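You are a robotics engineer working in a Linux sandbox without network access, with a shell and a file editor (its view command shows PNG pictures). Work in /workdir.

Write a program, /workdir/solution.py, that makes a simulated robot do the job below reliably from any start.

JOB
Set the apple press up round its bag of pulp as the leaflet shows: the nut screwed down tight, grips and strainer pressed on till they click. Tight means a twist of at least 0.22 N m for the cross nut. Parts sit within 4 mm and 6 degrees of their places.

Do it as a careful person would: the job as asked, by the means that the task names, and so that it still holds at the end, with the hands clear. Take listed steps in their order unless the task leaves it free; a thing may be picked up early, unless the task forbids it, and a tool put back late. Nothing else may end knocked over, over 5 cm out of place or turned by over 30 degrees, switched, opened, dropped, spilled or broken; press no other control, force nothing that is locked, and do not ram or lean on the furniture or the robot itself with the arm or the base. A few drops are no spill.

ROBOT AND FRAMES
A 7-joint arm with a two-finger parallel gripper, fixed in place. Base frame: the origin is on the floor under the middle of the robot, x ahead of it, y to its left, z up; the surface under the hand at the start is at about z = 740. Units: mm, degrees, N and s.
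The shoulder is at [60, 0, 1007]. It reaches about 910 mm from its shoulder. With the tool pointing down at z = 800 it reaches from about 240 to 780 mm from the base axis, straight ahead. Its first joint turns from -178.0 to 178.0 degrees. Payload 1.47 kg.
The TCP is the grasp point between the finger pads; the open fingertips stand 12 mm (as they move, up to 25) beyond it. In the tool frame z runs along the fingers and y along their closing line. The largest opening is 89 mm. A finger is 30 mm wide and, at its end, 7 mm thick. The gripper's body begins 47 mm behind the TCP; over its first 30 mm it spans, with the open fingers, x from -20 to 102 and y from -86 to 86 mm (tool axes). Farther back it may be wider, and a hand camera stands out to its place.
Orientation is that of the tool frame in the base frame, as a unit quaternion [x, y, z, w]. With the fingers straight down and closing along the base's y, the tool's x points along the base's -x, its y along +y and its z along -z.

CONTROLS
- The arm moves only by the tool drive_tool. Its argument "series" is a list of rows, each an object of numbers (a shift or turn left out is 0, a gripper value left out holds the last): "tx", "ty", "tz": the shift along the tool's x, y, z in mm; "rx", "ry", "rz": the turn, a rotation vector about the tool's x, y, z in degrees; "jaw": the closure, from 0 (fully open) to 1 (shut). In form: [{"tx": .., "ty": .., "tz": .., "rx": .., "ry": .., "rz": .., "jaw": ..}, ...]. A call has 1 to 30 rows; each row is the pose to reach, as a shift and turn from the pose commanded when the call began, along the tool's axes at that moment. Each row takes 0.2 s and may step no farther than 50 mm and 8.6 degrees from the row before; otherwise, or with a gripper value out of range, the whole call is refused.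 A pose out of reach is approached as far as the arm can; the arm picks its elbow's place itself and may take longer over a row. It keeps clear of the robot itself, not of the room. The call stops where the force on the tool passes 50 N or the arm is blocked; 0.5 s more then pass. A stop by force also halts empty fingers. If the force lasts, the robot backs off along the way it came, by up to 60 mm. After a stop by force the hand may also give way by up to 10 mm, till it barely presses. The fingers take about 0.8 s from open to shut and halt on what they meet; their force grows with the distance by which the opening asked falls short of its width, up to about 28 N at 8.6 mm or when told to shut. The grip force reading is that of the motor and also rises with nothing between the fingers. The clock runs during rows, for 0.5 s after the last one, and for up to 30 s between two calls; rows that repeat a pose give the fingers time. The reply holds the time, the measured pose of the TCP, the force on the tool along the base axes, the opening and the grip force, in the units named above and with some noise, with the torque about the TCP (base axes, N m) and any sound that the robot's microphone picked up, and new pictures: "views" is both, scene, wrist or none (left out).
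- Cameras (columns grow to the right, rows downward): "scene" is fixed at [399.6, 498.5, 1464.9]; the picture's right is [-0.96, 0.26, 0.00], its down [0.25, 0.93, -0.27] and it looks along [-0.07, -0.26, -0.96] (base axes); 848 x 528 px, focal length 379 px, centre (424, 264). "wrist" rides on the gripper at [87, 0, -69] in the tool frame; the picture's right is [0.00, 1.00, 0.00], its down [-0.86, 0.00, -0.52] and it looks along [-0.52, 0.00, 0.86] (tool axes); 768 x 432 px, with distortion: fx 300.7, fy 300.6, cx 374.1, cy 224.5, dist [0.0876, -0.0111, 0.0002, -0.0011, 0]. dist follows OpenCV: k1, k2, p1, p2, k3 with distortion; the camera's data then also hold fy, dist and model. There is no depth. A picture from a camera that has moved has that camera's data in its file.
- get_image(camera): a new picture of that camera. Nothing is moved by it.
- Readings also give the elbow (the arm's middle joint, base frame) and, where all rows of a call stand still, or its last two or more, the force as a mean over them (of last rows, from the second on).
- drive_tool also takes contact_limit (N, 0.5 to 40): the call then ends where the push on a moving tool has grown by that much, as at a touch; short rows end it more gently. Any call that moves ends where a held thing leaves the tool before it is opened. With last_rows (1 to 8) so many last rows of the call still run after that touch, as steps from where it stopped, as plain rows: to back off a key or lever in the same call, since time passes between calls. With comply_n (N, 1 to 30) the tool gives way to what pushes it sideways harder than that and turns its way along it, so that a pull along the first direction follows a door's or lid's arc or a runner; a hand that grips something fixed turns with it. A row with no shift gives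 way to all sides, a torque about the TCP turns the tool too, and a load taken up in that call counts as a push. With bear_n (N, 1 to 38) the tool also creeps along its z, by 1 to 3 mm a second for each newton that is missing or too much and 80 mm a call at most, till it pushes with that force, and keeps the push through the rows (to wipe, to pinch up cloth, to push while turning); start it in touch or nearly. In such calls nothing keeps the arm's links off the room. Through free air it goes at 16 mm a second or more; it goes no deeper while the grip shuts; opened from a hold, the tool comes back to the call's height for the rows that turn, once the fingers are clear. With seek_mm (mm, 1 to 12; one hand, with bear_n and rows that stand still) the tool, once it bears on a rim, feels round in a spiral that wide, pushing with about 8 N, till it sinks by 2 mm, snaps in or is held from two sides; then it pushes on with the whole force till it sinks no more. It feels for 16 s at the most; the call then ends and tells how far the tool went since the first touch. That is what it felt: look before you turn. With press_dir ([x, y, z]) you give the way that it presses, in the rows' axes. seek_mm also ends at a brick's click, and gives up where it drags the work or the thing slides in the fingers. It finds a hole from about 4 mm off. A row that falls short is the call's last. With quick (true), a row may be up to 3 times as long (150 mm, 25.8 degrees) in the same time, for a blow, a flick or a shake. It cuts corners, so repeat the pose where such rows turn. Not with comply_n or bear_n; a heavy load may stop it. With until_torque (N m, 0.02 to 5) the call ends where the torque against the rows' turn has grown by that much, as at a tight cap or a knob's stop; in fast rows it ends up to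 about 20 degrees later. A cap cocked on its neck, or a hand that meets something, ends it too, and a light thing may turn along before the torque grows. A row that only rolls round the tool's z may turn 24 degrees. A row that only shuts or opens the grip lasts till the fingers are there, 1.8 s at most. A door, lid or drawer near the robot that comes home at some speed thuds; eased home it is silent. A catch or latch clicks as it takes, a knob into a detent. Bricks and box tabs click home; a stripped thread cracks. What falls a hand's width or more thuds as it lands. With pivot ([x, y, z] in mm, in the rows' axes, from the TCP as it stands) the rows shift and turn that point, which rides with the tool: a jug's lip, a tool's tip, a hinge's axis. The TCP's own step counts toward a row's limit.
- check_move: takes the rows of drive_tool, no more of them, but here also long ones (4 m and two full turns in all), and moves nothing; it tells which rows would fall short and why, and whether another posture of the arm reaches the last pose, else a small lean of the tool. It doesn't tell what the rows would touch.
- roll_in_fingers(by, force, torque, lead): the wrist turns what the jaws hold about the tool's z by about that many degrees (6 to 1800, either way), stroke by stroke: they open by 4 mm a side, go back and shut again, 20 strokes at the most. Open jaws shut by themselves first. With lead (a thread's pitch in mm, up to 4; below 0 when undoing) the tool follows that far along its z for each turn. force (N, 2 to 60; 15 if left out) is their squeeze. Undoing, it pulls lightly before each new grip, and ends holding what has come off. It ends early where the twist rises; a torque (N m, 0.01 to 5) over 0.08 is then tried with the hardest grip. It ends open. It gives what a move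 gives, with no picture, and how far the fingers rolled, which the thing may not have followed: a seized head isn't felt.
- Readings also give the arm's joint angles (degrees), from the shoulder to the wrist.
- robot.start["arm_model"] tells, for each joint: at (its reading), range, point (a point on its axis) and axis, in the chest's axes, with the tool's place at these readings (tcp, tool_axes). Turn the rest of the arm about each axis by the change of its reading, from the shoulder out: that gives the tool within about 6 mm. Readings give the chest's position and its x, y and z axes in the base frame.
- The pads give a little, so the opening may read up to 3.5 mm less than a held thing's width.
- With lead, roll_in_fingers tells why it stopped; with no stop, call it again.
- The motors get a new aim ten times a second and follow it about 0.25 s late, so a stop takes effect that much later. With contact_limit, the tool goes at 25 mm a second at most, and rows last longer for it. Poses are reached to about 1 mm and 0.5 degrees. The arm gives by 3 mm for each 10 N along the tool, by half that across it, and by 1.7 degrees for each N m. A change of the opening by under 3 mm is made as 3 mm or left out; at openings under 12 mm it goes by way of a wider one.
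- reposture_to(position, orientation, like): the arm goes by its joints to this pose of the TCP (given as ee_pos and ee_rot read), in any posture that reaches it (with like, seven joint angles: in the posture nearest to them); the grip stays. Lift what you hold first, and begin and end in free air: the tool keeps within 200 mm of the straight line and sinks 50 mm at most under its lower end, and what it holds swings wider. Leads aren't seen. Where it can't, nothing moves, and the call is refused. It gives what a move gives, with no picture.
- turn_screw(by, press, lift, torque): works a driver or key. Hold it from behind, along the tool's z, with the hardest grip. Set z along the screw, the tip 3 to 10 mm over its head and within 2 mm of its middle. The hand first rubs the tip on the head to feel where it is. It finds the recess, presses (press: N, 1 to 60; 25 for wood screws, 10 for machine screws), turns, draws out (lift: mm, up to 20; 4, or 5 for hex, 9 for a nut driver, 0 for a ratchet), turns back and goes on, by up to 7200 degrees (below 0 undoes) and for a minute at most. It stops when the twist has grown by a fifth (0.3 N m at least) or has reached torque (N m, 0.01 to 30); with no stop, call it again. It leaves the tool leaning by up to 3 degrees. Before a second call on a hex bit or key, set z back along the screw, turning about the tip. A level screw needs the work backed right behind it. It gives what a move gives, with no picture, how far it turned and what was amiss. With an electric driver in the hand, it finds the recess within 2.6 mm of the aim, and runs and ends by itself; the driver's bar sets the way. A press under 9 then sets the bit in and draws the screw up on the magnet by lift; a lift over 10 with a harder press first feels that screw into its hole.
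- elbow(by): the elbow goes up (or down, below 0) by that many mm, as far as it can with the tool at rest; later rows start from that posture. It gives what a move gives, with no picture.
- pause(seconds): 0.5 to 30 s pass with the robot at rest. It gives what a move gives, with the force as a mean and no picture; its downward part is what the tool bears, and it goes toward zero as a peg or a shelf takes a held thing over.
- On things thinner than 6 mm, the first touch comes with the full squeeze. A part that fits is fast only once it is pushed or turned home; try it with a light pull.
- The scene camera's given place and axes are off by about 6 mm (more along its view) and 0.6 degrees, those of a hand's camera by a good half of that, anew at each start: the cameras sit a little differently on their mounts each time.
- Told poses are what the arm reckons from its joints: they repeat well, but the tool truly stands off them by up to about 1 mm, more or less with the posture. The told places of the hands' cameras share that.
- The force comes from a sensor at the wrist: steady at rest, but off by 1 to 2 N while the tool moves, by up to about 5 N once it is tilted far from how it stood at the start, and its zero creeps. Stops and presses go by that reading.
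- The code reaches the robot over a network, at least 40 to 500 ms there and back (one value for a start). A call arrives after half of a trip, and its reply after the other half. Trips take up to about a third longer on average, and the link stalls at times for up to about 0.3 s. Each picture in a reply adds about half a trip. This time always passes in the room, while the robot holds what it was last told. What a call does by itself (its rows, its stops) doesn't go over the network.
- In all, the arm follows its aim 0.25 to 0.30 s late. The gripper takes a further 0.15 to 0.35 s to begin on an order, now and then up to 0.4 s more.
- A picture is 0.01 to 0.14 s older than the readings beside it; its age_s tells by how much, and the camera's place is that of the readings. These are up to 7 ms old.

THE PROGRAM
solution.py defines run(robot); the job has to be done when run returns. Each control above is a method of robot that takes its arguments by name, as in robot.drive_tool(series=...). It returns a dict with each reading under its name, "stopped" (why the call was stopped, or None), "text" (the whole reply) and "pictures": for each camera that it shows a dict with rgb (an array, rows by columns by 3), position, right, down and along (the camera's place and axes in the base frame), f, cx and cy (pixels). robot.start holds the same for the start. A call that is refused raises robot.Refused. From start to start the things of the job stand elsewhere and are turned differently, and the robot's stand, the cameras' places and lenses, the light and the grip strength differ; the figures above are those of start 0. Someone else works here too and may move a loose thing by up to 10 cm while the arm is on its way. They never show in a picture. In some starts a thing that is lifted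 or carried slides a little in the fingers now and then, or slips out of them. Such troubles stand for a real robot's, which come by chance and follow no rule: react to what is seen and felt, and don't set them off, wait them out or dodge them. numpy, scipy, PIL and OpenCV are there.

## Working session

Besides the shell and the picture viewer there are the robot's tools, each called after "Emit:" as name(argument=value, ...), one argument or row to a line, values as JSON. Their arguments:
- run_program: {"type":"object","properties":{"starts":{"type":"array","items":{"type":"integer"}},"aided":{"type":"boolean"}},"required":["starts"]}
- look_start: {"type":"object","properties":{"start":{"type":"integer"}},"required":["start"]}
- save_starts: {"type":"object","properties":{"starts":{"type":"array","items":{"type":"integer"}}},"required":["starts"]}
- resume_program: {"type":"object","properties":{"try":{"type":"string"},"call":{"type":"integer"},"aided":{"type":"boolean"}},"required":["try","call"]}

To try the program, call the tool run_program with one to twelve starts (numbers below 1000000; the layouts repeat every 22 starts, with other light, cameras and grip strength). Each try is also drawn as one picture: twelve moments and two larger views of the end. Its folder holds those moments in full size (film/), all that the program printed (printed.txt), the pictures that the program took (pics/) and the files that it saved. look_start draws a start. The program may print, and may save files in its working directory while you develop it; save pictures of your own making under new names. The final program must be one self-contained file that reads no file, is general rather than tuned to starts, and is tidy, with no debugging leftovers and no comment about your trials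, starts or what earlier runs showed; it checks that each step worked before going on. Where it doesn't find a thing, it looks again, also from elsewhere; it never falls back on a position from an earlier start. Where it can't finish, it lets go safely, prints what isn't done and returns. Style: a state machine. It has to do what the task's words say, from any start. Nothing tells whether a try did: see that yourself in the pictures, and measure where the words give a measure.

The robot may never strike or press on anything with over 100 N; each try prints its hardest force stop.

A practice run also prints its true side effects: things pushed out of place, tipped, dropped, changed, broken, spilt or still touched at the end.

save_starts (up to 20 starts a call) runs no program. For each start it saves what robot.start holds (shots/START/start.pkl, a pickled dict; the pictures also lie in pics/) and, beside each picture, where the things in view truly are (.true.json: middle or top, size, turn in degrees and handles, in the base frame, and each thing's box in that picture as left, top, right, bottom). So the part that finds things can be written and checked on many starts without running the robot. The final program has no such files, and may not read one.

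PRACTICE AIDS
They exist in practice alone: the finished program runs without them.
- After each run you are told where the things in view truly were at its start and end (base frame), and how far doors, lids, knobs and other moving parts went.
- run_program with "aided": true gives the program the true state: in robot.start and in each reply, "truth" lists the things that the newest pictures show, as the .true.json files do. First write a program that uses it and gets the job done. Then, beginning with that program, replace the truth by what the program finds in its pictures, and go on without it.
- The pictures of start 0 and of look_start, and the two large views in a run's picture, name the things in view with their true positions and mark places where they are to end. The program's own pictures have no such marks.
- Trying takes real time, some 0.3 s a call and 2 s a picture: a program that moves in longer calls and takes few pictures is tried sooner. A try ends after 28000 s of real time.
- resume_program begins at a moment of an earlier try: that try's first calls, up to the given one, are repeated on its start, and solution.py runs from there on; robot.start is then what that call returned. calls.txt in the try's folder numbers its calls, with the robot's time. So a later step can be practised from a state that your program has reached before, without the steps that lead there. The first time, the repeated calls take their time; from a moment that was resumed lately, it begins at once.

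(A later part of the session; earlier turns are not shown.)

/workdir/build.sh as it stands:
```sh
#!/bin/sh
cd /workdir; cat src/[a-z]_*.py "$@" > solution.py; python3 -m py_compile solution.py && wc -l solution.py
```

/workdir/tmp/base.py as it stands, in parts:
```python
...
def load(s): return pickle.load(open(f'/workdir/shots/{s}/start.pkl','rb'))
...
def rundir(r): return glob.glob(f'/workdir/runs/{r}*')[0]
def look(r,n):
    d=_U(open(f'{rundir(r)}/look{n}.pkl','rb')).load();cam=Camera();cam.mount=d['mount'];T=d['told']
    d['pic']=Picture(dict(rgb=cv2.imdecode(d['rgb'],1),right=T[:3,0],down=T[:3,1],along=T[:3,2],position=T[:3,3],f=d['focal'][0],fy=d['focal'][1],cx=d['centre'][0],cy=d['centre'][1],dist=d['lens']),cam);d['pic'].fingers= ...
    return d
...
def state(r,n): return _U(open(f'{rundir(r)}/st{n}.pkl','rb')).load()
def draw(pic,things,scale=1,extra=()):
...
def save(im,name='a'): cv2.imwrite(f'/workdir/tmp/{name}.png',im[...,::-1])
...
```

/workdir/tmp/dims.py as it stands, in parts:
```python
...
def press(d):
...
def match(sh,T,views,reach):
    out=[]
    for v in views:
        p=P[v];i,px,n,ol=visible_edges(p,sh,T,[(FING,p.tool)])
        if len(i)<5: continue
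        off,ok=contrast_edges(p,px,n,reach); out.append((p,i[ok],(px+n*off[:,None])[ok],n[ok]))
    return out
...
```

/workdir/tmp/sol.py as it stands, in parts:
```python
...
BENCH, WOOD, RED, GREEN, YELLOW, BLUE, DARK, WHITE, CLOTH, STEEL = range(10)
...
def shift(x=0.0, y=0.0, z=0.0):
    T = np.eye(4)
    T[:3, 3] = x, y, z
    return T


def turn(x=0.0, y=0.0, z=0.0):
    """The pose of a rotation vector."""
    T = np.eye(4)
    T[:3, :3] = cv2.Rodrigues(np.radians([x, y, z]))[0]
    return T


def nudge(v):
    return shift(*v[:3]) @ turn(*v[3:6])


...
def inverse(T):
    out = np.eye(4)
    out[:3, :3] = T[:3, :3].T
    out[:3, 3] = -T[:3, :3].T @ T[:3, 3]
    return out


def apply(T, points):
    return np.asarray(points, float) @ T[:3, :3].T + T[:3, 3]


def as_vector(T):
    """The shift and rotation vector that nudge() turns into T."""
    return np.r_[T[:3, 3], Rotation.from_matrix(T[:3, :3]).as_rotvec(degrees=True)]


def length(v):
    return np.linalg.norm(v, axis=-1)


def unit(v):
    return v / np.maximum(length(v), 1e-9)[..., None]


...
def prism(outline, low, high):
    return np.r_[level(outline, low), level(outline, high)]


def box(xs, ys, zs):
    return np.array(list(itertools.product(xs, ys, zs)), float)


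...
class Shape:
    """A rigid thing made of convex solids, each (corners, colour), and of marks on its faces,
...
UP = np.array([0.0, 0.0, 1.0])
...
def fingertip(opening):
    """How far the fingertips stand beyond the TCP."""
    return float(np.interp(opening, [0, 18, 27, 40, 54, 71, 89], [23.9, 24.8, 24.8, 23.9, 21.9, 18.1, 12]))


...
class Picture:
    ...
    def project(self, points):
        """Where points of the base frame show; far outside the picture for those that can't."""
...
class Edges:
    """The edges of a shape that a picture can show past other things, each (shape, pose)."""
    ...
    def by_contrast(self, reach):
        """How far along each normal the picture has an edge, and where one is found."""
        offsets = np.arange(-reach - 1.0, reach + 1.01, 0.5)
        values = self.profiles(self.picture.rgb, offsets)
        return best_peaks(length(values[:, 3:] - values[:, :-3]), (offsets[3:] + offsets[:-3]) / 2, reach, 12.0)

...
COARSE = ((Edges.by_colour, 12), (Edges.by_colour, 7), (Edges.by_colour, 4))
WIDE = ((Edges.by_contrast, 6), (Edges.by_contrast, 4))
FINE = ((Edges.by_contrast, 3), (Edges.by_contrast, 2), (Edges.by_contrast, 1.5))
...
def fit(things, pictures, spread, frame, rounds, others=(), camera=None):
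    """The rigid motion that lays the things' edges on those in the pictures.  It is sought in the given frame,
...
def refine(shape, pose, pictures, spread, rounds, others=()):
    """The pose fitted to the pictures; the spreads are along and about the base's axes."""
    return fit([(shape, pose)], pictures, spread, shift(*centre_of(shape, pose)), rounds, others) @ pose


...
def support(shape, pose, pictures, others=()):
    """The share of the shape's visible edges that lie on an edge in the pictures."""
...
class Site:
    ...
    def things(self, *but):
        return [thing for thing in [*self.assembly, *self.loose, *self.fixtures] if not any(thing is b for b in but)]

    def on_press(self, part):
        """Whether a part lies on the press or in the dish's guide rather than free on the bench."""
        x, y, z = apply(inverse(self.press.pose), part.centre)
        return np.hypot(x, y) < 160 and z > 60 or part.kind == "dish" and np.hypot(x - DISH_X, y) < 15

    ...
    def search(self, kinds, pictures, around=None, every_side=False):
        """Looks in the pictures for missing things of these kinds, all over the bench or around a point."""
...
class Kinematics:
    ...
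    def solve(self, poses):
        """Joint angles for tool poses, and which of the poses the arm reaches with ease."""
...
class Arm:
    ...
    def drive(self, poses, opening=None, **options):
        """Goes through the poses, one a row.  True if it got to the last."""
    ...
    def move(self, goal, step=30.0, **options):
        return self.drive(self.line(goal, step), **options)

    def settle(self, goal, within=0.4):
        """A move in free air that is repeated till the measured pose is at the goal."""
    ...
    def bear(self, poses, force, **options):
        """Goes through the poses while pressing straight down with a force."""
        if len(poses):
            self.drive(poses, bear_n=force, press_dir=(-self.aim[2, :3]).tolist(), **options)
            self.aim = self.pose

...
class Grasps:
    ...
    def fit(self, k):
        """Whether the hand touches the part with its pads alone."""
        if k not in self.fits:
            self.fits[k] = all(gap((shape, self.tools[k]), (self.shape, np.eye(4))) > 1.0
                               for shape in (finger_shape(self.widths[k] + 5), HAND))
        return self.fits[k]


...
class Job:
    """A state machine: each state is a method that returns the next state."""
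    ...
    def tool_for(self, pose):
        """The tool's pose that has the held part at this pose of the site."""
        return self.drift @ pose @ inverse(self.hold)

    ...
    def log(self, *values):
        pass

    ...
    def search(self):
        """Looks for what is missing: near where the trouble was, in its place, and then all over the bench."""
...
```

```bash
cd /workdir/tmp; cat > c2.py <<'E'
from base import *
import re
M=pickle.load(open('mounts.pkl','rb'))
def episodes(r):
    ep=None
    for l in open(rundir(r)+'/log.txt'):
        t=l.strip();m=re.match(r'([a-z_]+) #(\d+)',t)
        if m:
            stt=m[1]
            if stt=='plan':
                if ep and 'lift' in ep and 'carry#' in ep: yield ep
                ep={}
            elif ep is not None: ep[stt+'#']=int(m[2])
        elif ep is not None:
            if t.startswith('look'): ep.setdefault(stt,[]).append(int(t.split()[1]))
            if t.startswith('grasp'): ep['err']=np.array(re.search(r'\[(.*?)\]',t)[1].split(),float)
if __name__=='__main__':
  for s in map(int,sys.argv[1:]):
    r=f'018_start{s}';mount,P=M[s];n=0
    for ep in episodes(r):
        a=look(r,ep['approach'][0]);part=a['move'].part;site=a['site']
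        if site.on_press(part) or part.kind not in('block','half plate') and n>3: continue
        n+=1
        if n>10: break
        a['pic'].camera.mount=mount;dz=P[2,3]-site.press.pose[2,3]
        p0=shift(z=site.bench_z+dz-apply(part.pose,part.shape.corners)[:,2].min())@part.pose if part.kind!='pin' else shift(z=dz)@part.pose
        pose=refine(part.shape,p0,[a['pic']],np.array([8,8,0,0,0,8.]),COARSE+FINE+FINE,site.things(part))
        free=refine(part.shape,pose,[a['pic']],np.array([8,8,3,0,0,8.]),FINE+FINE,site.things(part))
        tool=state(r,ep['carry#'])['d']['grasped_at']@nudge(ep['err'])
        hold=inverse(tool)@pose
        b=look(r,ep['lift'][0]);b['pic'].camera.mount=mount;T=b['tool'];pads=T@shift(z=fingertip(a['move'].width)-8)
        g=T@hold;m=fit([(part.shape,g)],[b['pic']],np.array([2,2,2,1,3,1.]),pads,COARSE[1:]+FINE+FINE,b['site'].things(b['held']))
        print(s,ep['lift'][0],part.kind[:6],'t%.2f'%a['move'].tool[2,0],'free-fixed',(free-pose)[:3,3].round(1),'hand',as_vector(inverse(pads)@m@pads).round(1))
E
OMP_NUM_THREADS=1 python3 c2.py 0 3 7
```

```text
0 43 green  t0.34 free-fixed [-0.  -0.  -0.1] hand [-1.1  0.1  0.  -0.6 -0.1  0.2]
0 68 red ha t-0.00 free-fixed [ 0.1 -0.2 -0.9] hand [-0.1  0.9  0.2  0.1 -0.2 -0.2]
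0 96 pin t-0.00 free-fixed [-0.1 -0.3 -0.5] hand [-1.1  0.6 -0.  -0.1 -0.2 -0. ]
0 118 pin t0.17 free-fixed [-0.1 -0.2 -0.5] hand [-1.   1.1 -0.5  0.1 -0.2 -0. ]
0 141 half p t-0.17 free-fixed [-0.   0.  -0.1] hand [-0.7  0.4  0.  -0.3 -0.1  0.2]
0 169 half p t-0.17 free-fixed [-0.  0. -0.] hand [-0.7  0.4  0.  -0.3 -0.3  0.4]
0 192 block t-0.00 free-fixed [-0.   0.  -0.1] hand [-1.7 -0.7 -0.1  0.1 -0.7 -0.1]
0 261 block t-0.00 free-fixed [ 0.2 -0.2  0.4] hand [-0.7  0.7 -0.  -0.2 -0.6 -0.1]
0 299 block t0.50 free-fixed [-0.  -0.   0.2] hand [ 0.6  0.5 -0.   0.  -0.6 -0. ]
0 345 block t-0.50 free-fixed [0.2 0.2 0.4] hand [ 1.4  0.7 -2.2  0.3  0.7  0.3]
3 41 green  t0.34 free-fixed [ 0.   0.1 -2.3] hand [ 0.4 -0.4  3.3  2.  -0.3 -3.2]
3 66 red ha t-0.00 free-fixed [ 0.1 -0.1 -2.2] hand [ 1.1 -0.1  2.6  0.1 -0.2 -0.2]
3 93 pin t0.17 free-fixed [-0.  -0.1 -0.3] hand [ 1.2 -1.9  1.1 -1.6 -0.3 -0.4]
3 124 pin t0.34 free-fixed [-0.  -0.1 -0.2] hand [ 1.1 -0.5  1.2 -0.9  0.1 -0.3]
3 147 half p t-0.17 free-fixed [-0.2  0.2 -0.8] hand [-0.5 -0.1  1.6 -0.3 -0.2  0.4]
3 209 half p t0.50 free-fixed [-0.1  0.1 -1.1] hand [ 0.4 -0.4  1.6  0.6 -0.   0.6]
3 233 half p t-0.17 free-fixed [-0.2  0.2 -0.8] hand [-0.4 -0.7  1.3 -0.3 -0.3  0.3]
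3 256 block t-0.00 free-fixed [-0.1 -0.2 -0.5] hand [ 0.  -1.2  1.8  0.2 -0.5 -0.5]
3 306 block t-0.00 free-fixed [-0. -0.  0.] hand [ 0.4 -1.2  1.4  0.2 -0.4 -0.2]
3 378 block t-0.00 free-fixed [-0.1 -0.1 -0.6] hand [ 0.7 -0.9  1.7 -0.  -1.1 -0.1]
7 41 green  t0.17 free-fixed [-0.  -0.  -0.2] hand [-2.2  0.1 -0.2 -0.1 -0.3 -0.2]
7 69 red ha t-0.00 free-fixed [ 0.  -0.  -0.1] hand [-0.7  1.2  0.7 -0.1 -0.3 -0.4]
7 96 pin t0.17 free-fixed [-0.  -0.1 -0.2] hand [-1.2  0.4 -0.8 -0.5 -0.4 -0.1]
7 118 pin t0.17 free-fixed [-0.  -0.2 -0.4] hand [-1.6  1.3 -0.8 -0.2 -0.3  0. ]
7 141 half p t-0.17 free-fixed [ 0.1 -0.1  0.3] hand [-0.9  1.1 -0.2 -0.4 -0.2 -0. ]
7 201 half p t0.50 free-fixed [-0.1 -0.   1.1] hand [-0.4 -0.2  0.   0.1 -0.4  0.2]
7 226 half p t0.50 free-fixed [-0.1  0.   1. ] hand [ 0.2  0.1 -0.   0.  -0.2  0.5]
7 287 half p t-0.17 free-fixed [ 0.1 -0.1  0.3] hand [-0.6  0.1  0.1 -0.5 -0.3  0.4]
7 345 half p t-0.50 free-fixed [ 0.1 -0.1  0.2] hand [-0.8  0.8 -0.  -0.4 -0.3  0. ]
7 373 block t-0.00 free-fixed [0.3 0.4 0.8] hand [-2.2  0.4  0.  -0.1 -0.6  0.2]
```

```bash
cd /workdir/tmp; cat > c3.py <<'E'
from base import *
M=pickle.load(open('mounts.pkl','rb'))
r,n=sys.argv[1],int(sys.argv[2]);s=int(r.split('start')[1])
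d=look(r,n);pic=d['pic'];site=d['site'];held=d['held'];T=d['tool']
for name,mount in(('old',pic.camera.mount),('new',M[s][0])):
    pic.camera.mount=mount;P=site.press.pose
    pads=T@shift(z=fingertip(22)-8);g=T@d['hold'];oth=[(sh,d['drift']@p) for sh,p in site.things(held)]
    for _ in range(2): g=fit([(held.shape,g)],[pic],np.array([3,3,3,1,3,1.]),pads,WIDE+FINE,oth)@g
    print(name,'held',as_vector(inverse(P)@g),'in hand',as_vector(inverse(pads)@g@inverse(d['hold'])@inverse(T)@pads),len(Edges(pic,held.shape,g,oth).points))
    for t in site.assembly:
        o=[(sh,d['drift']@p) for sh,p in site.things(held,t)]+[(held.shape,g)]
        p=d['drift']@t.pose
        for _ in range(2): p=refine(t.shape,p,[pic],np.array([3,3,3,0,0,1.]),WIDE+FINE,o)
        print('  ',t.kind,'stored',as_vector(inverse(P)@t.pose)[[0,1,2,5]],'free',as_vector(inverse(P)@p)[[0,1,2,5]],len(Edges(pic,t.shape,p,o).points),'%.2f'%support(t.shape,p,[pic],o))
E
OMP_NUM_THREADS=1 python3 c3.py 018_start7 152
```

```text
old held [  1.97  -0.25 183.05  -0.22  -0.05   0.02] in hand [-0.02  0.02  0.01 -0.06  0.28  0.03] 216
   press stored [0. 0. 0. 0.] free [ 1.34  0.53  0.57 -0.08] 286 0.52
   spindle stored [-0.33  0.02  0.02  0.12] free [0.19 0.81 0.65 0.11] 22 0.65
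   green half stored [-0.8   0.34 70.84  0.08] free [-1.44  2.38 70.54  0.77] 308 0.51
   red half stored [ -0.73   1.06  69.23 179.71] free [   0.09    3.22   69.72 -179.57] 346 0.64
   pin stored [ -0.34 100.86  77.28  59.91] free [  0.38 101.79  77.94  59.9 ] 0 0.00
   pin stored [ -0.7  -99.41  78.06  60.32] free [  0.55 -97.26  77.94  60.3 ] 72 0.64
new held [  2.81  -1.83 183.25   0.04   0.1    0.16] in hand [ 1.56 -0.96 -0.26 -0.23  0.02 -0.08] 221
   press stored [0. 0. 0. 0.] free [ 1.76 -0.41  1.17  0.02] 290 0.52
   spindle stored [-0.33  0.02  0.02  0.12] free [0.48 0.92 0.66 0.11] 23 0.67
   green half stored [-0.8   0.34 70.84  0.08] free [-0.55  1.15 70.41  0.83] 311 0.52
   red half stored [ -0.73   1.06  69.23 179.71] free [   1.07    1.53   70.39 -179.39] 347 0.63
   pin stored [ -0.34 100.86  77.28  59.91] free [  0.38 101.79  77.94  59.9 ] 0 0.00
   pin stored [ -0.7  -99.41  78.06  60.32] free [ -0.84 -98.28  78.52  60.31] 73 0.34
```

```bash
cd /workdir/tmp; OMP_NUM_THREADS=1 python3 c3.py 018_start0 203 | tail -9; cd ..; cat > dev/x.py <<'E'
RESUME=('/workdir/runs/018_start0/st199.pkl','probe')
def probe(self):
    arm,route=self.arm,self.move.route
    P=self.site.press.pose;R=P[:2,:2].T
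    base=self.tool_for(route[-1])
    def tr():
        for t in self.robot.get_image(camera='wrist').get('truth',[]):
            if any(k in t['name'] for k in('half p','press b')) and length(np.array(t['centre'][:2])-P[:2,3])<150: print('   ',t['name'],apply(inverse(P),t['centre']).round(1),t['yaw'],t['tilt'])
    def dev(g): return as_vector(inverse(g)@arm.pose).round(1)
    tr()
    for x,y in((0,0),(1.3,0),(0,-1.3),(-2,2)):
        g=shift(*P[:3,:2]@(x,y))@base
        arm.settle(shift(z=30)@g);a=dev(shift(z=30)@g)
        arm.move(shift(z=18)@g,3,contact_limit=4);b=dev(shift(z=18)@g)
        arm.move(shift(z=10)@g,1.2,contact_limit=3);c=dev(shift(z=10)@g)
        arm.drive([arm.aim]*2);e=dev(shift(z=10)@g)
        print(a,b,c,e)
    for x,y in((0,0),(1.5,1.5),(-1.5,-1.5)):
        g=shift(*P[:3,:2]@(x,y))@base
        arm.move(shift(z=12)@arm.aim,3);arm.settle(shift(z=14)@g)
        arm.move(shift(z=-5)@g,1.2,contact_limit=3)
        print('touch',x,y,'h %.1f'%(arm.pose[2,3]-g[2,3]),(R@(arm.pose-base)[:2,3]).round(1),arm.force)
        for _ in range(2):
            t=self.robot.clock
            arm.bear([arm.aim]*2,6,seek_mm=3)
            print(' seek h %.1f'%(arm.pose[2,3]-g[2,3]),(R@(arm.pose-base)[:2,3]).round(1),arm.force,arm.torque,arm.stopped,'%.0fs'%(self.robot.clock-t))
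            if arm.pose[2,3]-g[2,3]<2.5: break
        tr()
Job.probe=probe
E
./build.sh dev/dbg.py dev/x.py
```

```text
new held [  1.3   37.29 194.86  -0.17   0.36   0.01] in hand [ 1.19 -0.43  1.13  0.1  -0.56 -0.04] 109
   press stored [0. 0. 0. 0.] free [ 0.03 -0.53 -1.43 -0.46] 171 0.58
   spindle stored [ 0.15 -0.24  0.12 -0.05] free [-0.51 -0.8  -0.61  0.13] 14 0.76
   green half stored [ 0.51 -0.63 70.86  0.02] free [ 0.45 -0.66 70.45  0.2 ] 483 0.70
   red half stored [   1.12   -0.43   70.51 -179.93] free [  2.21  -0.53  70.87 179.57] 106 0.59
   pin stored [ 0.37 99.85 78.02 60.01] free [ 0.47 99.38 77.03 60.2 ] 85 0.73
   pin stored [   0.27 -100.08   77.83 -120.04] free [   0.42 -100.56   77.68 -119.87] 46 0.66
   half plate stored [  0.78  -0.8  151.7   -0.17] free [  1.85  -1.05 151.4    0.12] 136 0.69
   half plate stored [  0.46   0.07 151.87 179.93] free [  1.77  -1.37 151.08 179.7 ] 82 0.76
1969 solution.py
```

Emit:
resume_program(
  try="018_start0",
  call=199,
  aided=true,
)

```text
start 0: the program ran to its end; ended at 495 s after 43 calls; force stops 0; side effects: press block is still touched; picture: runs/022_start0/film.png
truly, at the start (base frame, mm): half plate middle [560.0, 166.0, 758.0], turned -46.0 degrees; half plate middle [661.0, 284.0, 758.0], turned -40.0 degrees; press block middle [625.0, -126.0, 752.0], turned -44.0 degrees; press block middle [406.0, 147.0, 752.0], turned 43.0 degrees; press block middle [455.0, 83.0, 752.0], turned 26.0 degrees; press block middle [506.0, 27.0, 752.0], turned 60.0 degrees; press block middle [569.0, -12.0, 752.0], turned 39.0 degrees; press block middle [653.0, -59.0, 752.0], turned -41.0 degrees; thrust plate middle [784.0, 105.0, 753.0], turned 94.0 degrees; blue juice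 dish middle [199.0, 344.0, 762.0], turned 48.0 degrees; green basket half middle [584.0, 580.0, 792.0], turned 68.0 degrees; red basket half middle [232.0, 512.0, 792.0], turned 116.0 degrees; basket pin middle [117.0, 659.0, 795.0], turned -45.0 degrees; basket pin middle [156.0, 698.0, 795.0], turned -45.0 degrees; cross nut middle [10.0, 684.0, 755.0], turned 72.0 degrees; outlet strainer middle [79.0, 621.0, 791.0], turned -45.0 degrees
truly, at the end (base frame, mm): half plate middle [477.0, 403.0, 908.0], turned -45.0 degrees; half plate middle [426.0, 350.0, 908.0], turned 135.0 degrees; press block middle [424.0, 403.0, 932.0], turned 45.0 degrees; press block middle [506.0, 27.0, 752.0], turned 60.0 degrees; press block middle [569.0, -12.0, 752.0], turned 39.0 degrees; press block middle [653.0, -59.0, 752.0], turned -41.0 degrees; thrust plate middle [784.0, 105.0, 753.0], turned 94.0 degrees; blue juice dish middle [199.0, 344.0, 762.0], turned 48.0 degrees; green basket half middle [479.0, 404.0, 862.0], turned -45.0 degrees; red basket half middle [424.0, 350.0, 862.0], turned 135.0 degrees; basket pin middle [381.0, 447.0, 868.0], turned 16.0 degrees; basket pin middle [521.0, 307.0, 868.0], turned -162.0 degrees; cross nut middle [10.0, 684.0, 755.0], turned 72.0 degrees; outlet strainer middle [79.0, 621.0, 791.0], turned -45.0 degrees; yellow grip middle [667.0, 45.0, 752.0], turned 85.0 degrees; yellow grip middle [751.0, -41.0, 752.0], turned -119.0 degrees
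    half plate [ 37.3  -0.7 169.4] -45.0 0
    half plate [-37.6   0.8 169.4] 135.0 0
    press block [  1.3  38.2 207.4] 45.0 0
[-0.1  0.6 -0.  -0.  -0.1 -0.2] [-0.5 -0.   0.1 -0.  -0.1 -0.2] [ 0.1  0.3  0.4 -0.  -0.1 -0.2] [ 0.2  0.3 -0.1 -0.  -0.1 -0.2]
[-0.1 -0.3  0.3 -0.  -0.1  0.3] [-0.2 -0.2  0.7 -0.  -0.1  0.3] [ 0.1 -0.3 -0.3 -0.  -0.1  0.3] [-0.  -0.2 -0.1 -0.  -0.1  0.3]
[-0.2  0.1 -0.2 -0.  -0.1  0.3] [-0.1 -0.1  0.5 -0.  -0.1  0.3] [ 0.  -0.1  0.1 -0.  -0.1  0.3] [ 0.  -0.1 -0.1 -0.  -0.1  0.3]
[-0.1  0.2 -0.2 -0.1  0.   0.3] [-0.4  0.4 -0.  -0.1  0.   0.3] [-0.4  0.1 -0.1 -0.  -0.1  0.3] [-0.4  0.1 -0.1 -0.  -0.1  0.3]
touch 0 0 h 6.1 [0.4 0.5] [-0.1 -0.5  0.4]
 seek h 1.3 [1.8 3. ] [-0.2 -0.7  0.6] [ 0.05  0.03 -0.01] stopped in row 2: it sank and bears again, or is held from two sides; the commanded pose is now the measured one 11s
    half plate [ 38.8   2.1 169.4] -46.0 0
    half plate [-36.2   3.6 169.4] 133.0 0
    press block [  2.7  41.1 192.4] 44.0 1
touch 1.5 1.5 h 3.7 [1.7 1.8] [0.  0.1 0.5]
 seek h 1.3 [-1.6  0.2] [-0.8  2.   5.3] [ 0.11  0.01 -0.09] None 17s
    half plate [ 36.6   0.  169.4] -45.0 0
    half plate [-38.3  -1.3 169.4] 135.0 0
    press block [-1.000e-01  3.680e+01  1.924e+02] 46.0 2
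touch -1.5 -1.5 h 3.8 [-1.3 -1. ] [-0.5 -0.4  0.1]
 seek h 1.3 [-2.2 -0.1] [ 2.6 -0.9  6.5] [ 0.06 -0.08 -0.04] None 17s
    half plate [ 37.3  -0.7 169.4] -45.0 0
    half plate [-36.9  -1.3 169.4] 135.0 0
    press block [ -0.8  37.5 193.4] 45.0 3
```

```bash
cd /workdir/tmp; cat > c4.py <<'E'
from base import *
M=pickle.load(open('mounts.pkl','rb'))
ims=[]
for r,n in (('018_start0',192),('018_start0',299)):
    s=int(r.split('start')[1])
    d=look(r,n);pic=d['pic'];site=d['site'];held=d['held'];T=d['tool'];pic.camera.mount=M[s][0]
    pads=T@shift(z=fingertip(22)-8);g=T@d['hold'];oth=[(sh,d['drift']@p) for sh,p in site.things(held)]
    for _ in range(2): g=fit([(held.shape,g)],[pic],np.array([3,3,3,1,3,1.]),pads,WIDE+FINE,oth)@g
    print(as_vector(inverse(pads)@g@inverse(d['hold'])@inverse(T)@pads))
    s=4;c=[315,150,435,432] if n==299 else [315,150,435,432]
    f=lambda im:(255*(im/255)**0.7).astype(np.uint8)[c[1]*s:c[3]*s,c[0]*s:c[2]*s]
    ims+=[f(draw(pic,[],s)),f(draw(pic,[(held.shape,g)],s))]
save(np.hstack(ims))
E
python3 c4.py
```

```text
[-1.31 -0.    0.61  0.09 -1.11 -0.14]
[ 1.44  0.04  0.68 -0.11 -0.99  0.22]
```

View /workdir/tmp/a.png

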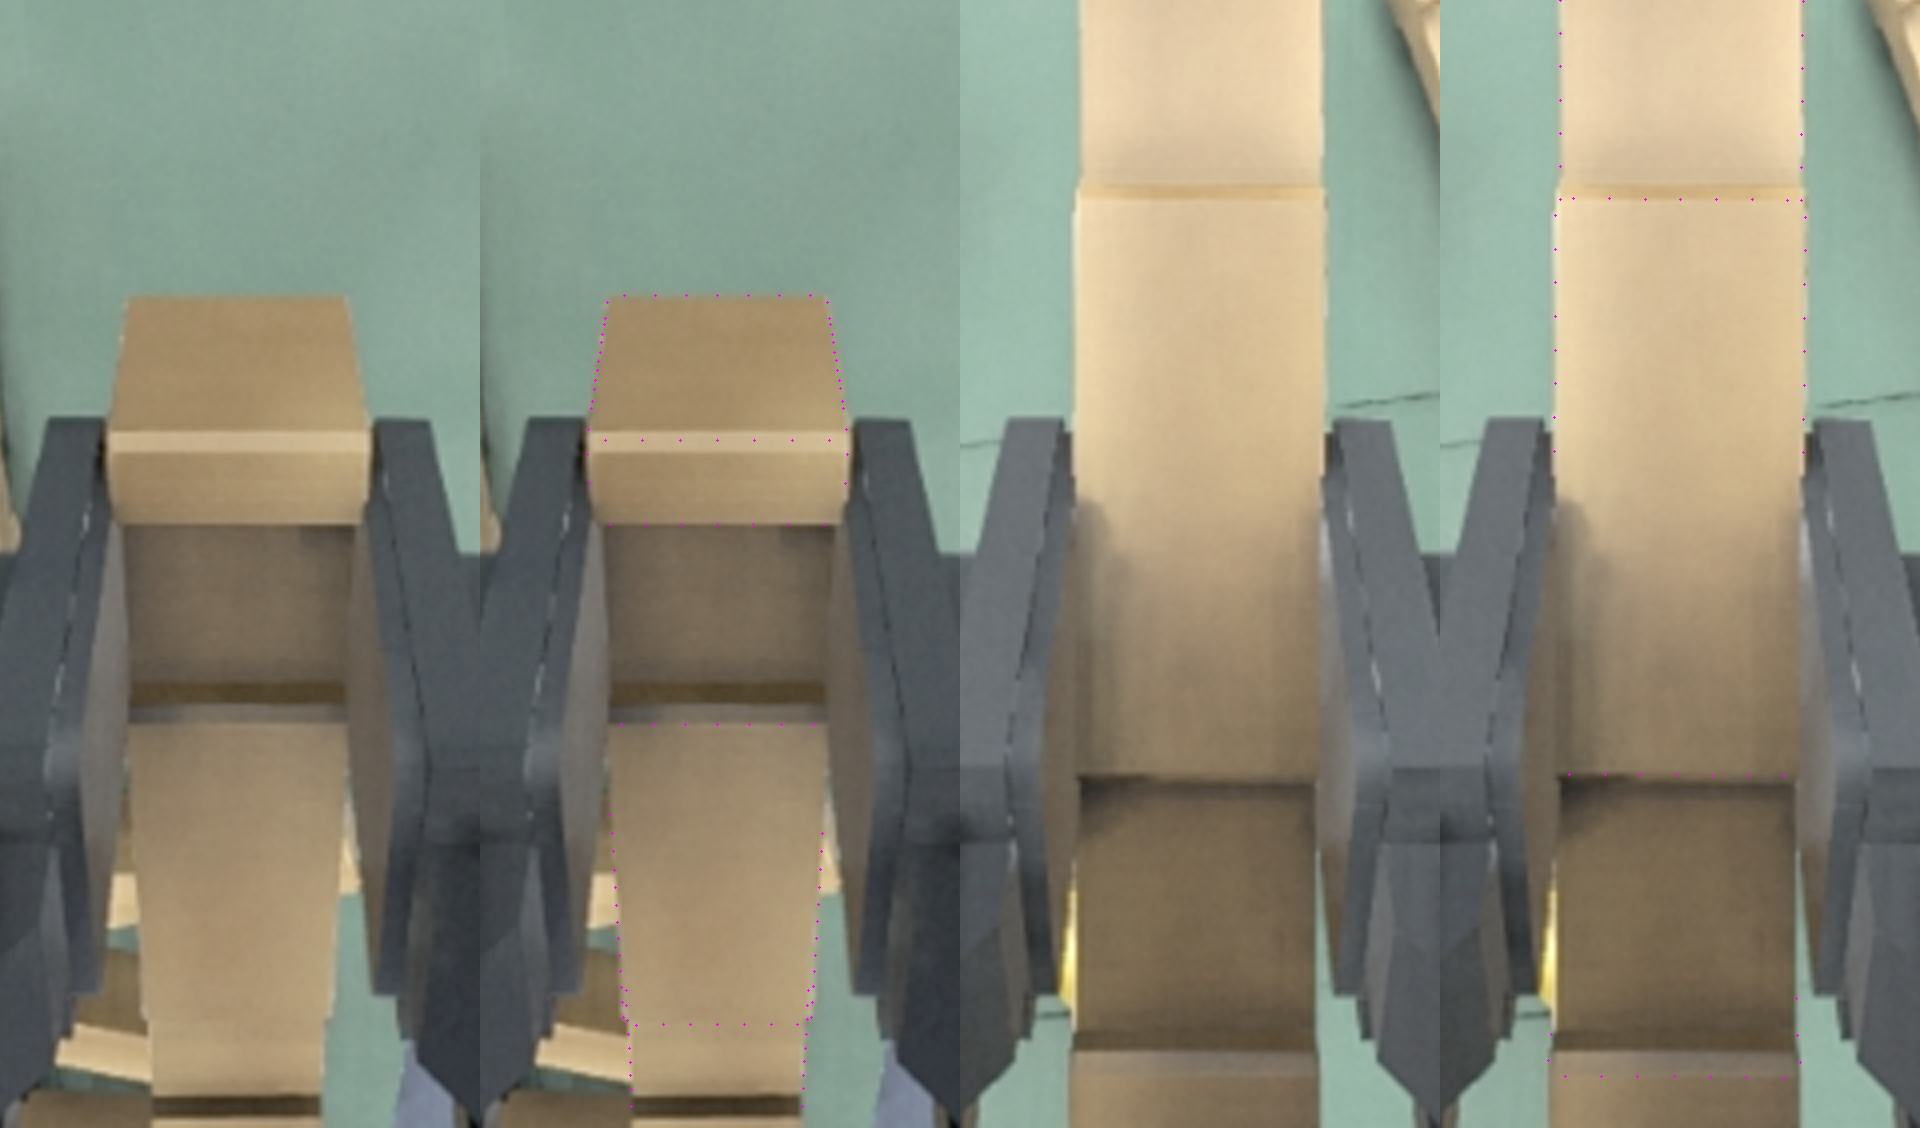

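```bash
cd /workdir/tmp; cat > c5.py <<'E'
from c2 import *
from scipy.optimize import least_squares
def blk(v):
    L,a,b,c,h,n,w=v;H=24
    def rib(x0,x1): return np.r_[box((x0,x1),(-w,w),(h,H-h)),box((x0+c,x1-c),(-w,w),(0,H))]
    solids=[(box((-L,L),(-w,w),(n,H-n)),WOOD)]+[(rib(*r),WOOD) for r in((-L,-b),(-a,a),(b,L))]
    marks=[]
    for s in(1,-1):
        for x,d in((L,1),(b,-1),(a,1)):
            ln=lambda x,z:np.array([[s*x,-w,z],[s*x,w,z]])
            marks+=[(ln(x-d*c,H),UP),(ln(x,H-h),unit(np.array([s*d,0,.4]))),(ln(x,h),np.array([s*d,0,0.]))]
            if x!=L: marks.append((ln(x+d*.05,H-n+.05),unit(np.array([s*d,0,.6]))))
    return Shape(solids,marks,step=2.75)
def bundle(make,v,items,free,its=4,spread=np.array([2,2,2,1,2,1.])):
    v=np.array(v,float)
    for it in range(its):
        S=make(v);Sd=[make(v+1e-2*np.eye(len(v))[k]) for k in free]
        H=np.zeros((len(free),)*2);g=np.zeros(len(free));rs=[]
        for item in items:
            pic,pose,oth=item[:3]
            pose=item[1]=refine(S,pose,[pic],spread,FINE if it else WIDE[1:]+FINE,oth)
            e=Edges(pic,S,pose,oth);off,f=e.by_contrast(1.5)
            if f.sum()<30: continue
            P=e.points[f];tg=(e.pixels+e.normals*off[:,None])[f];nr=e.normals[f]
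            r=lambda T,P:((pic.project(apply(T,P))-tg)*nr).sum(1);r0=r(pose,P)
            from scipy.spatial import cKDTree
            Jv=np.array([(r(pose,s.points[cKDTree(s.points).query(P)[1]])-r0)/1e-2 for s in Sd]).T
            Jv[np.abs(Jv)>6]=0
            Jp=np.array([(r(pose@nudge(1e-2*k),P)-r0)/1e-2 for k in np.eye(6)]).T
            w=1/(1+(r0/.5)**2);A=Jp.T@(Jp*w[:,None])+np.eye(6)*.05;B=Jp.T@(Jv*w[:,None])
            H+=Jv.T@(Jv*w[:,None])-B.T@np.linalg.solve(A,B);g+=Jv.T@(w*r0)-B.T@np.linalg.solve(A,Jp.T@(w*r0));rs.append(np.median(np.abs(r0)))
        v[free]-=np.linalg.solve(H+np.eye(len(free))*3,g)
        print(v,'mad %.3f'%np.mean(rs),len(rs),(1/np.sqrt(np.diag(H)+1e-9)).round(2))
    return v
def items_of(kind,starts,per=8,appr=True):
    items=[]
    for s in starts:
        r=f'018_start{s}';mount,P=M[s];n=0
        for ep in episodes(r):
            b=look(r,ep['lift'][0])
            if b['held'].kind!=kind: continue
            n+=1
            if n>per: break
            hold=state(r,ep['carry#'])['d']['hold'];fix=b['pic'].told@mount@inverse(b['pic'].pose)
            b['pic'].camera.mount=mount;items.append([b['pic'],fix@b['tool']@hold,[],('h',s,ep,b)])
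            if appr:
                a=look(r,ep['approach'][0]);fix=a['pic'].told@mount@inverse(a['pic'].pose);a['pic'].camera.mount=mount
                st=state(r,ep['carry#'])['d']
                items.append([a['pic'],fix@st['grasped_at']@inverse(st['move'].pick),a['site'].things(a['move'].part),('a',s,ep,a)])
    return items
if __name__=='__main__':
    items=items_of('block',(0,3,5,7))
    v=bundle(blk,[60,26.3,49.5,1.3,1.3,4,11],items,[1,2,3,4,5,6],5)
    S=blk(v)
    for h,a in zip(items[::2],items[1::2]):
        _,s,ep,b=h[3];tool=state(f'018_start{s}',ep['carry#'])['d']['grasped_at']@nudge(ep['err']);pads=shift(z=17)
        print(s,ep['lift'][0],'t%.2f'%b['move'].tool[2,0],as_vector(inverse(pads)@inverse(b['tool'])@h[1]@inverse(a[1])@tool@pads).round(1),'z%.1f'%a[1][2,3],'%.2f'%support(S,h[1],[h[0]]))
    ims=[];s=4;c=[315,150,435,432]
    for it in (items[0],items[4]):
        f=lambda im:(255*(im/255)**0.7).astype(np.uint8)[c[1]*s:c[3]*s,c[0]*s:c[2]*s]
        ims+=[f(draw(it[0],[(S,it[1])],s))]
    save(np.hstack(ims))
E
OMP_NUM_THREADS=1 python3 c5.py
```

```text
[60.   26.34 49.47  1.22  1.21  4.   11.03] mad 0.208 60 [0.02 0.02 0.02 0.02 0.03 0.01]
[60.   26.37 49.46  1.19  1.19  4.   11.04] mad 0.188 60 [0.02 0.02 0.02 0.02 0.03 0.01]
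[60.   26.38 49.45  1.19  1.19  4.   11.04] mad 0.186 60 [0.02 0.02 0.02 0.02 0.03 0.01]
[60.   26.38 49.45  1.19  1.19  4.   11.03] mad 0.185 60 [0.02 0.02 0.02 0.02 0.03 0.01]
[60.   26.39 49.44  1.19  1.19  4.   11.03] mad 0.185 60 [0.02 0.02 0.02 0.02 0.03 0.01]
0 192 t-0.00 [-0.5 -0.7 -1.4 -0.1  0.2 -0.1] z738.3 0.81
0 261 t-0.00 [-0.8  0.7  0.1 -0.5 -0.2 -0.1] z739.3 0.84
0 299 t0.50 [ 0.5  0.5  0.8 -0.1 -0.9 -0.1] z740.2 0.75
0 345 t-0.50 [-1.   0.3 -0.  -0.1 -0.  -0.2] z738.9 0.77
0 379 t-0.34 [-1.2  1.   0.  -0.3 -0.2 -0.4] z738.7 0.86
0 400 t0.34 [ 0.3  0.5  0.  -0.4  0.3 -0.4] z739.8 0.81
0 424 t-0.00 [-1.5  0.1  0.7  0.3  0.7  0.7] z739.1 0.72
3 256 t-0.00 [ 0.9 -1.2  0.6  0.2 -0.1 -0.5] z739.0 0.85
3 306 t-0.00 [ 0.9 -1.2  0.8 -0.2  0.  -0.2] z739.5 0.91
3 378 t-0.00 [ 1.  -0.9  1.3 -0.5 -0.  -0.1] z739.8 0.79
3 404 t-0.34 [ 1.  -0.5  0.2 -0.7 -0.1  0. ] z739.5 0.74
3 427 t-0.34 [ 0.7 -0.9  0.4 -0.6  0.   0.4] z739.4 0.80
3 457 t-0.00 [ 0.6 -0.8  2.  -0.  -0.4 -0.2] z740.6 0.85
3 479 t-0.00 [ 1.5 -0.3  0.9  0.2 -0.2 -0.2] z739.4 0.81
5 214 t-0.34 [-1.  -0.7  0.5 -0.1 -0.  -0.2] z739.1 0.77
5 282 t-0.34 [-0.8 -0.7  0.1 -0.2  0.   0.1] z738.8 0.79
5 351 t-0.34 [-1.2 -0.5  0.  -0.5 -0.   0. ] z738.8 0.77
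5 442 t-0.00 [-1.3 -0.3  0.4 -0.4  0.1  0.1] z739.5 0.82
5 505 t-0.00 [-1.7 -0.   0.9 -0.2 -0.1  0.2] z739.7 0.87
5 570 t0.50 [-0.2  0.3  2.9 -0.4  0.6 -0.3] z740.3 0.66
5 605 t-0.34 [-0.7 -1.  -0.  -0.2 -0.   0.1] z738.9 0.73
5 697 t-0.00 [-0.9 -1.  -0.1 -0.3  0.2 -0.1] z739.1 0.85
7 373 t-0.00 [-3.1  0.4  1.4 -0.4 -0.4  0.3] z740.9 0.80
7 439 t-0.00 [-2.8  0.5  1.6 -0.2 -0.5  0. ] z740.8 0.87
7 475 t-0.00 [-3.3  0.6  1.5  1.1 -0.4  0.3] z740.8 0.77
7 539 t-0.00 [-0.1  0.7  0.9 -0.   1.   0. ] z740.8 0.75
7 562 t-0.34 [-2.3  0.6  0.8 -1.1 -0.4  0.5] z739.6 0.79
7 596 t0.64 [-1.1  0.7 -0.7  0.2 -1.5  0.5] z740.3 0.78
7 668 t0.64 [-1.1  0.6  0.1  0.2 -1.2  0.4] z740.9 0.79
7 715 t-0.00 [-2.3  0.5 -0.4 -0.1  0.2  0.2] z739.5 0.80
```

View /workdir/tmp/a.png

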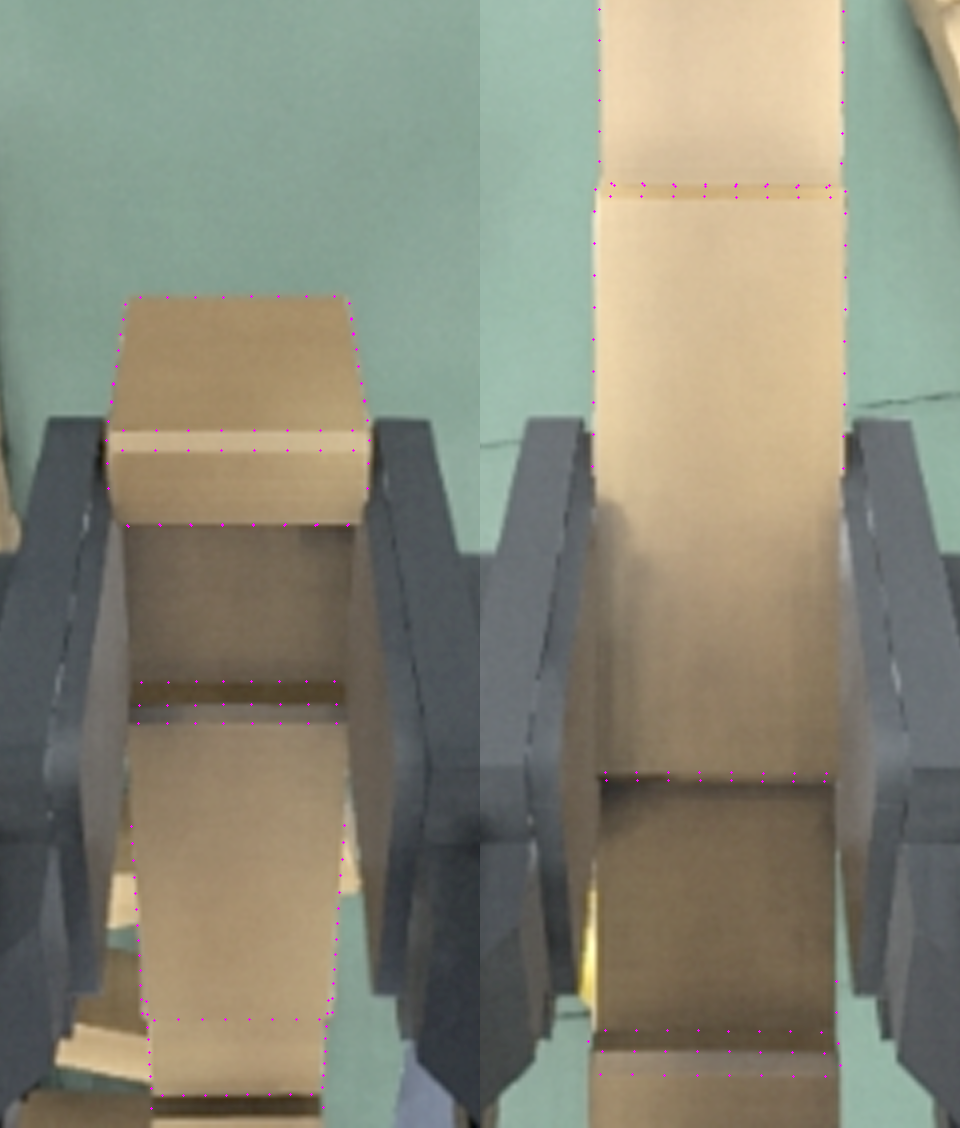

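```bash
cd /workdir/tmp; cat > c6.py <<'E'
from c5 import *
def notched(L,low,top,both):
    a,b,c,n,w=26.5,49.5,1.2,4,11;base=low+n*both
    def rib(x0,x1): return np.r_[box((x0,x1),(-w,w),(low+c*both,top-c)),box((x0+c,x1-c),(-w,w),(low if both else top,top))]
    solids=[box((-L,L),(-w,w),(base,top-n))]+[rib(*r) for r in((-L,-b),(-a,a),(b,L))]
    marks=[]
    for s in(1,-1):
        for x,d in((L,1),(b,-1),(a,1)):
            ln=lambda x,z:np.array([[s*x,-w,z],[s*x,w,z]])
            marks+=[(ln(x-d*c,top),UP),(ln(x,top-c),unit(np.array([s*d,0,.4]))),(ln(x+d*.05,top-n+.05),unit(np.array([s*d,0,.6]))) if x!=L else (ln(x+.05,low+c*both+.05),np.array([s*d,0,0.]))]
    return solids,marks
def hp(v):
    R,th,x0,L,cr,sx,ny,kx,ky,top=v
    T=shift(cr)@turn(z=90);so,ma=notched(L,th,top,False)
    solids=[(apply(T,s),WOOD) for s in so]+[(box((sx,kx),(-12,12),(0,th)),WOOD)]
    marks=[(apply(T,l),T[:3,:3]@n) for l,n in ma]
    for s in(1,-1):
        a=np.linspace(np.arcsin(ky/R),np.arccos(x0/R),14)
        solids.append((prism(np.r_[R*np.c_[np.cos(a),np.sin(a)],[[x0,ny]]]*[1,s],0,th),WOOD))
    return Shape(solids,marks,step=2.75)
if __name__=='__main__':
    items=items_of('half plate',(0,3,5,7,9,10),5)
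    v=bundle(hp,[74.4,13.8,1,55,38,7.4,7.8,69.2,7.9,36],items,list(range(9)),5)
    S=hp(v);ims=[]
    for it in (items[0],items[1],items[6],items[7]):
        s=3;px=it[0].project(apply(it[1],S.middle)).astype(int);c=[px[0]-130,max(px[1]-190,0) if it[3][0]=='h' else px[1]-100];
        im=(255*(draw(it[0],[(S,it[1])],s)/255)**0.7).astype(np.uint8);im=np.pad(im,((0,900),(0,900),(0,0)))
        ims+=[im[c[1]*s:(c[1]+200)*s,c[0]*s:(c[0]+260)*s]]
    save(np.vstack([np.hstack(ims[:2]),np.hstack(ims[2:])]))
E
OMP_NUM_THREADS=1 python3 c6.py
```

```text
[74.39 13.68  0.95 55.   37.97  7.35  7.78 69.1   7.85 36.  ] mad 0.204 44 [0.02 0.03 0.03 0.02 0.03 0.05 0.06 0.06 0.06]
[74.4  13.61  0.93 55.   37.96  7.32  7.76 69.07  7.82 36.  ] mad 0.201 44 [0.02 0.03 0.03 0.02 0.03 0.05 0.06 0.05 0.06]
[74.4  13.57  0.91 55.01 37.95  7.3   7.76 69.06  7.81 36.  ] mad 0.199 44 [0.02 0.03 0.03 0.02 0.03 0.05 0.06 0.05 0.06]
[74.4  13.54  0.9  55.01 37.94  7.29  7.76 69.06  7.8  36.  ] mad 0.198 44 [0.02 0.03 0.03 0.02 0.03 0.05 0.06 0.05 0.06]
[74.4  13.53  0.89 55.01 37.94  7.29  7.76 69.06  7.79 36.  ] mad 0.198 44 [0.02 0.03 0.03 0.02 0.03 0.05 0.06 0.05 0.06]
```

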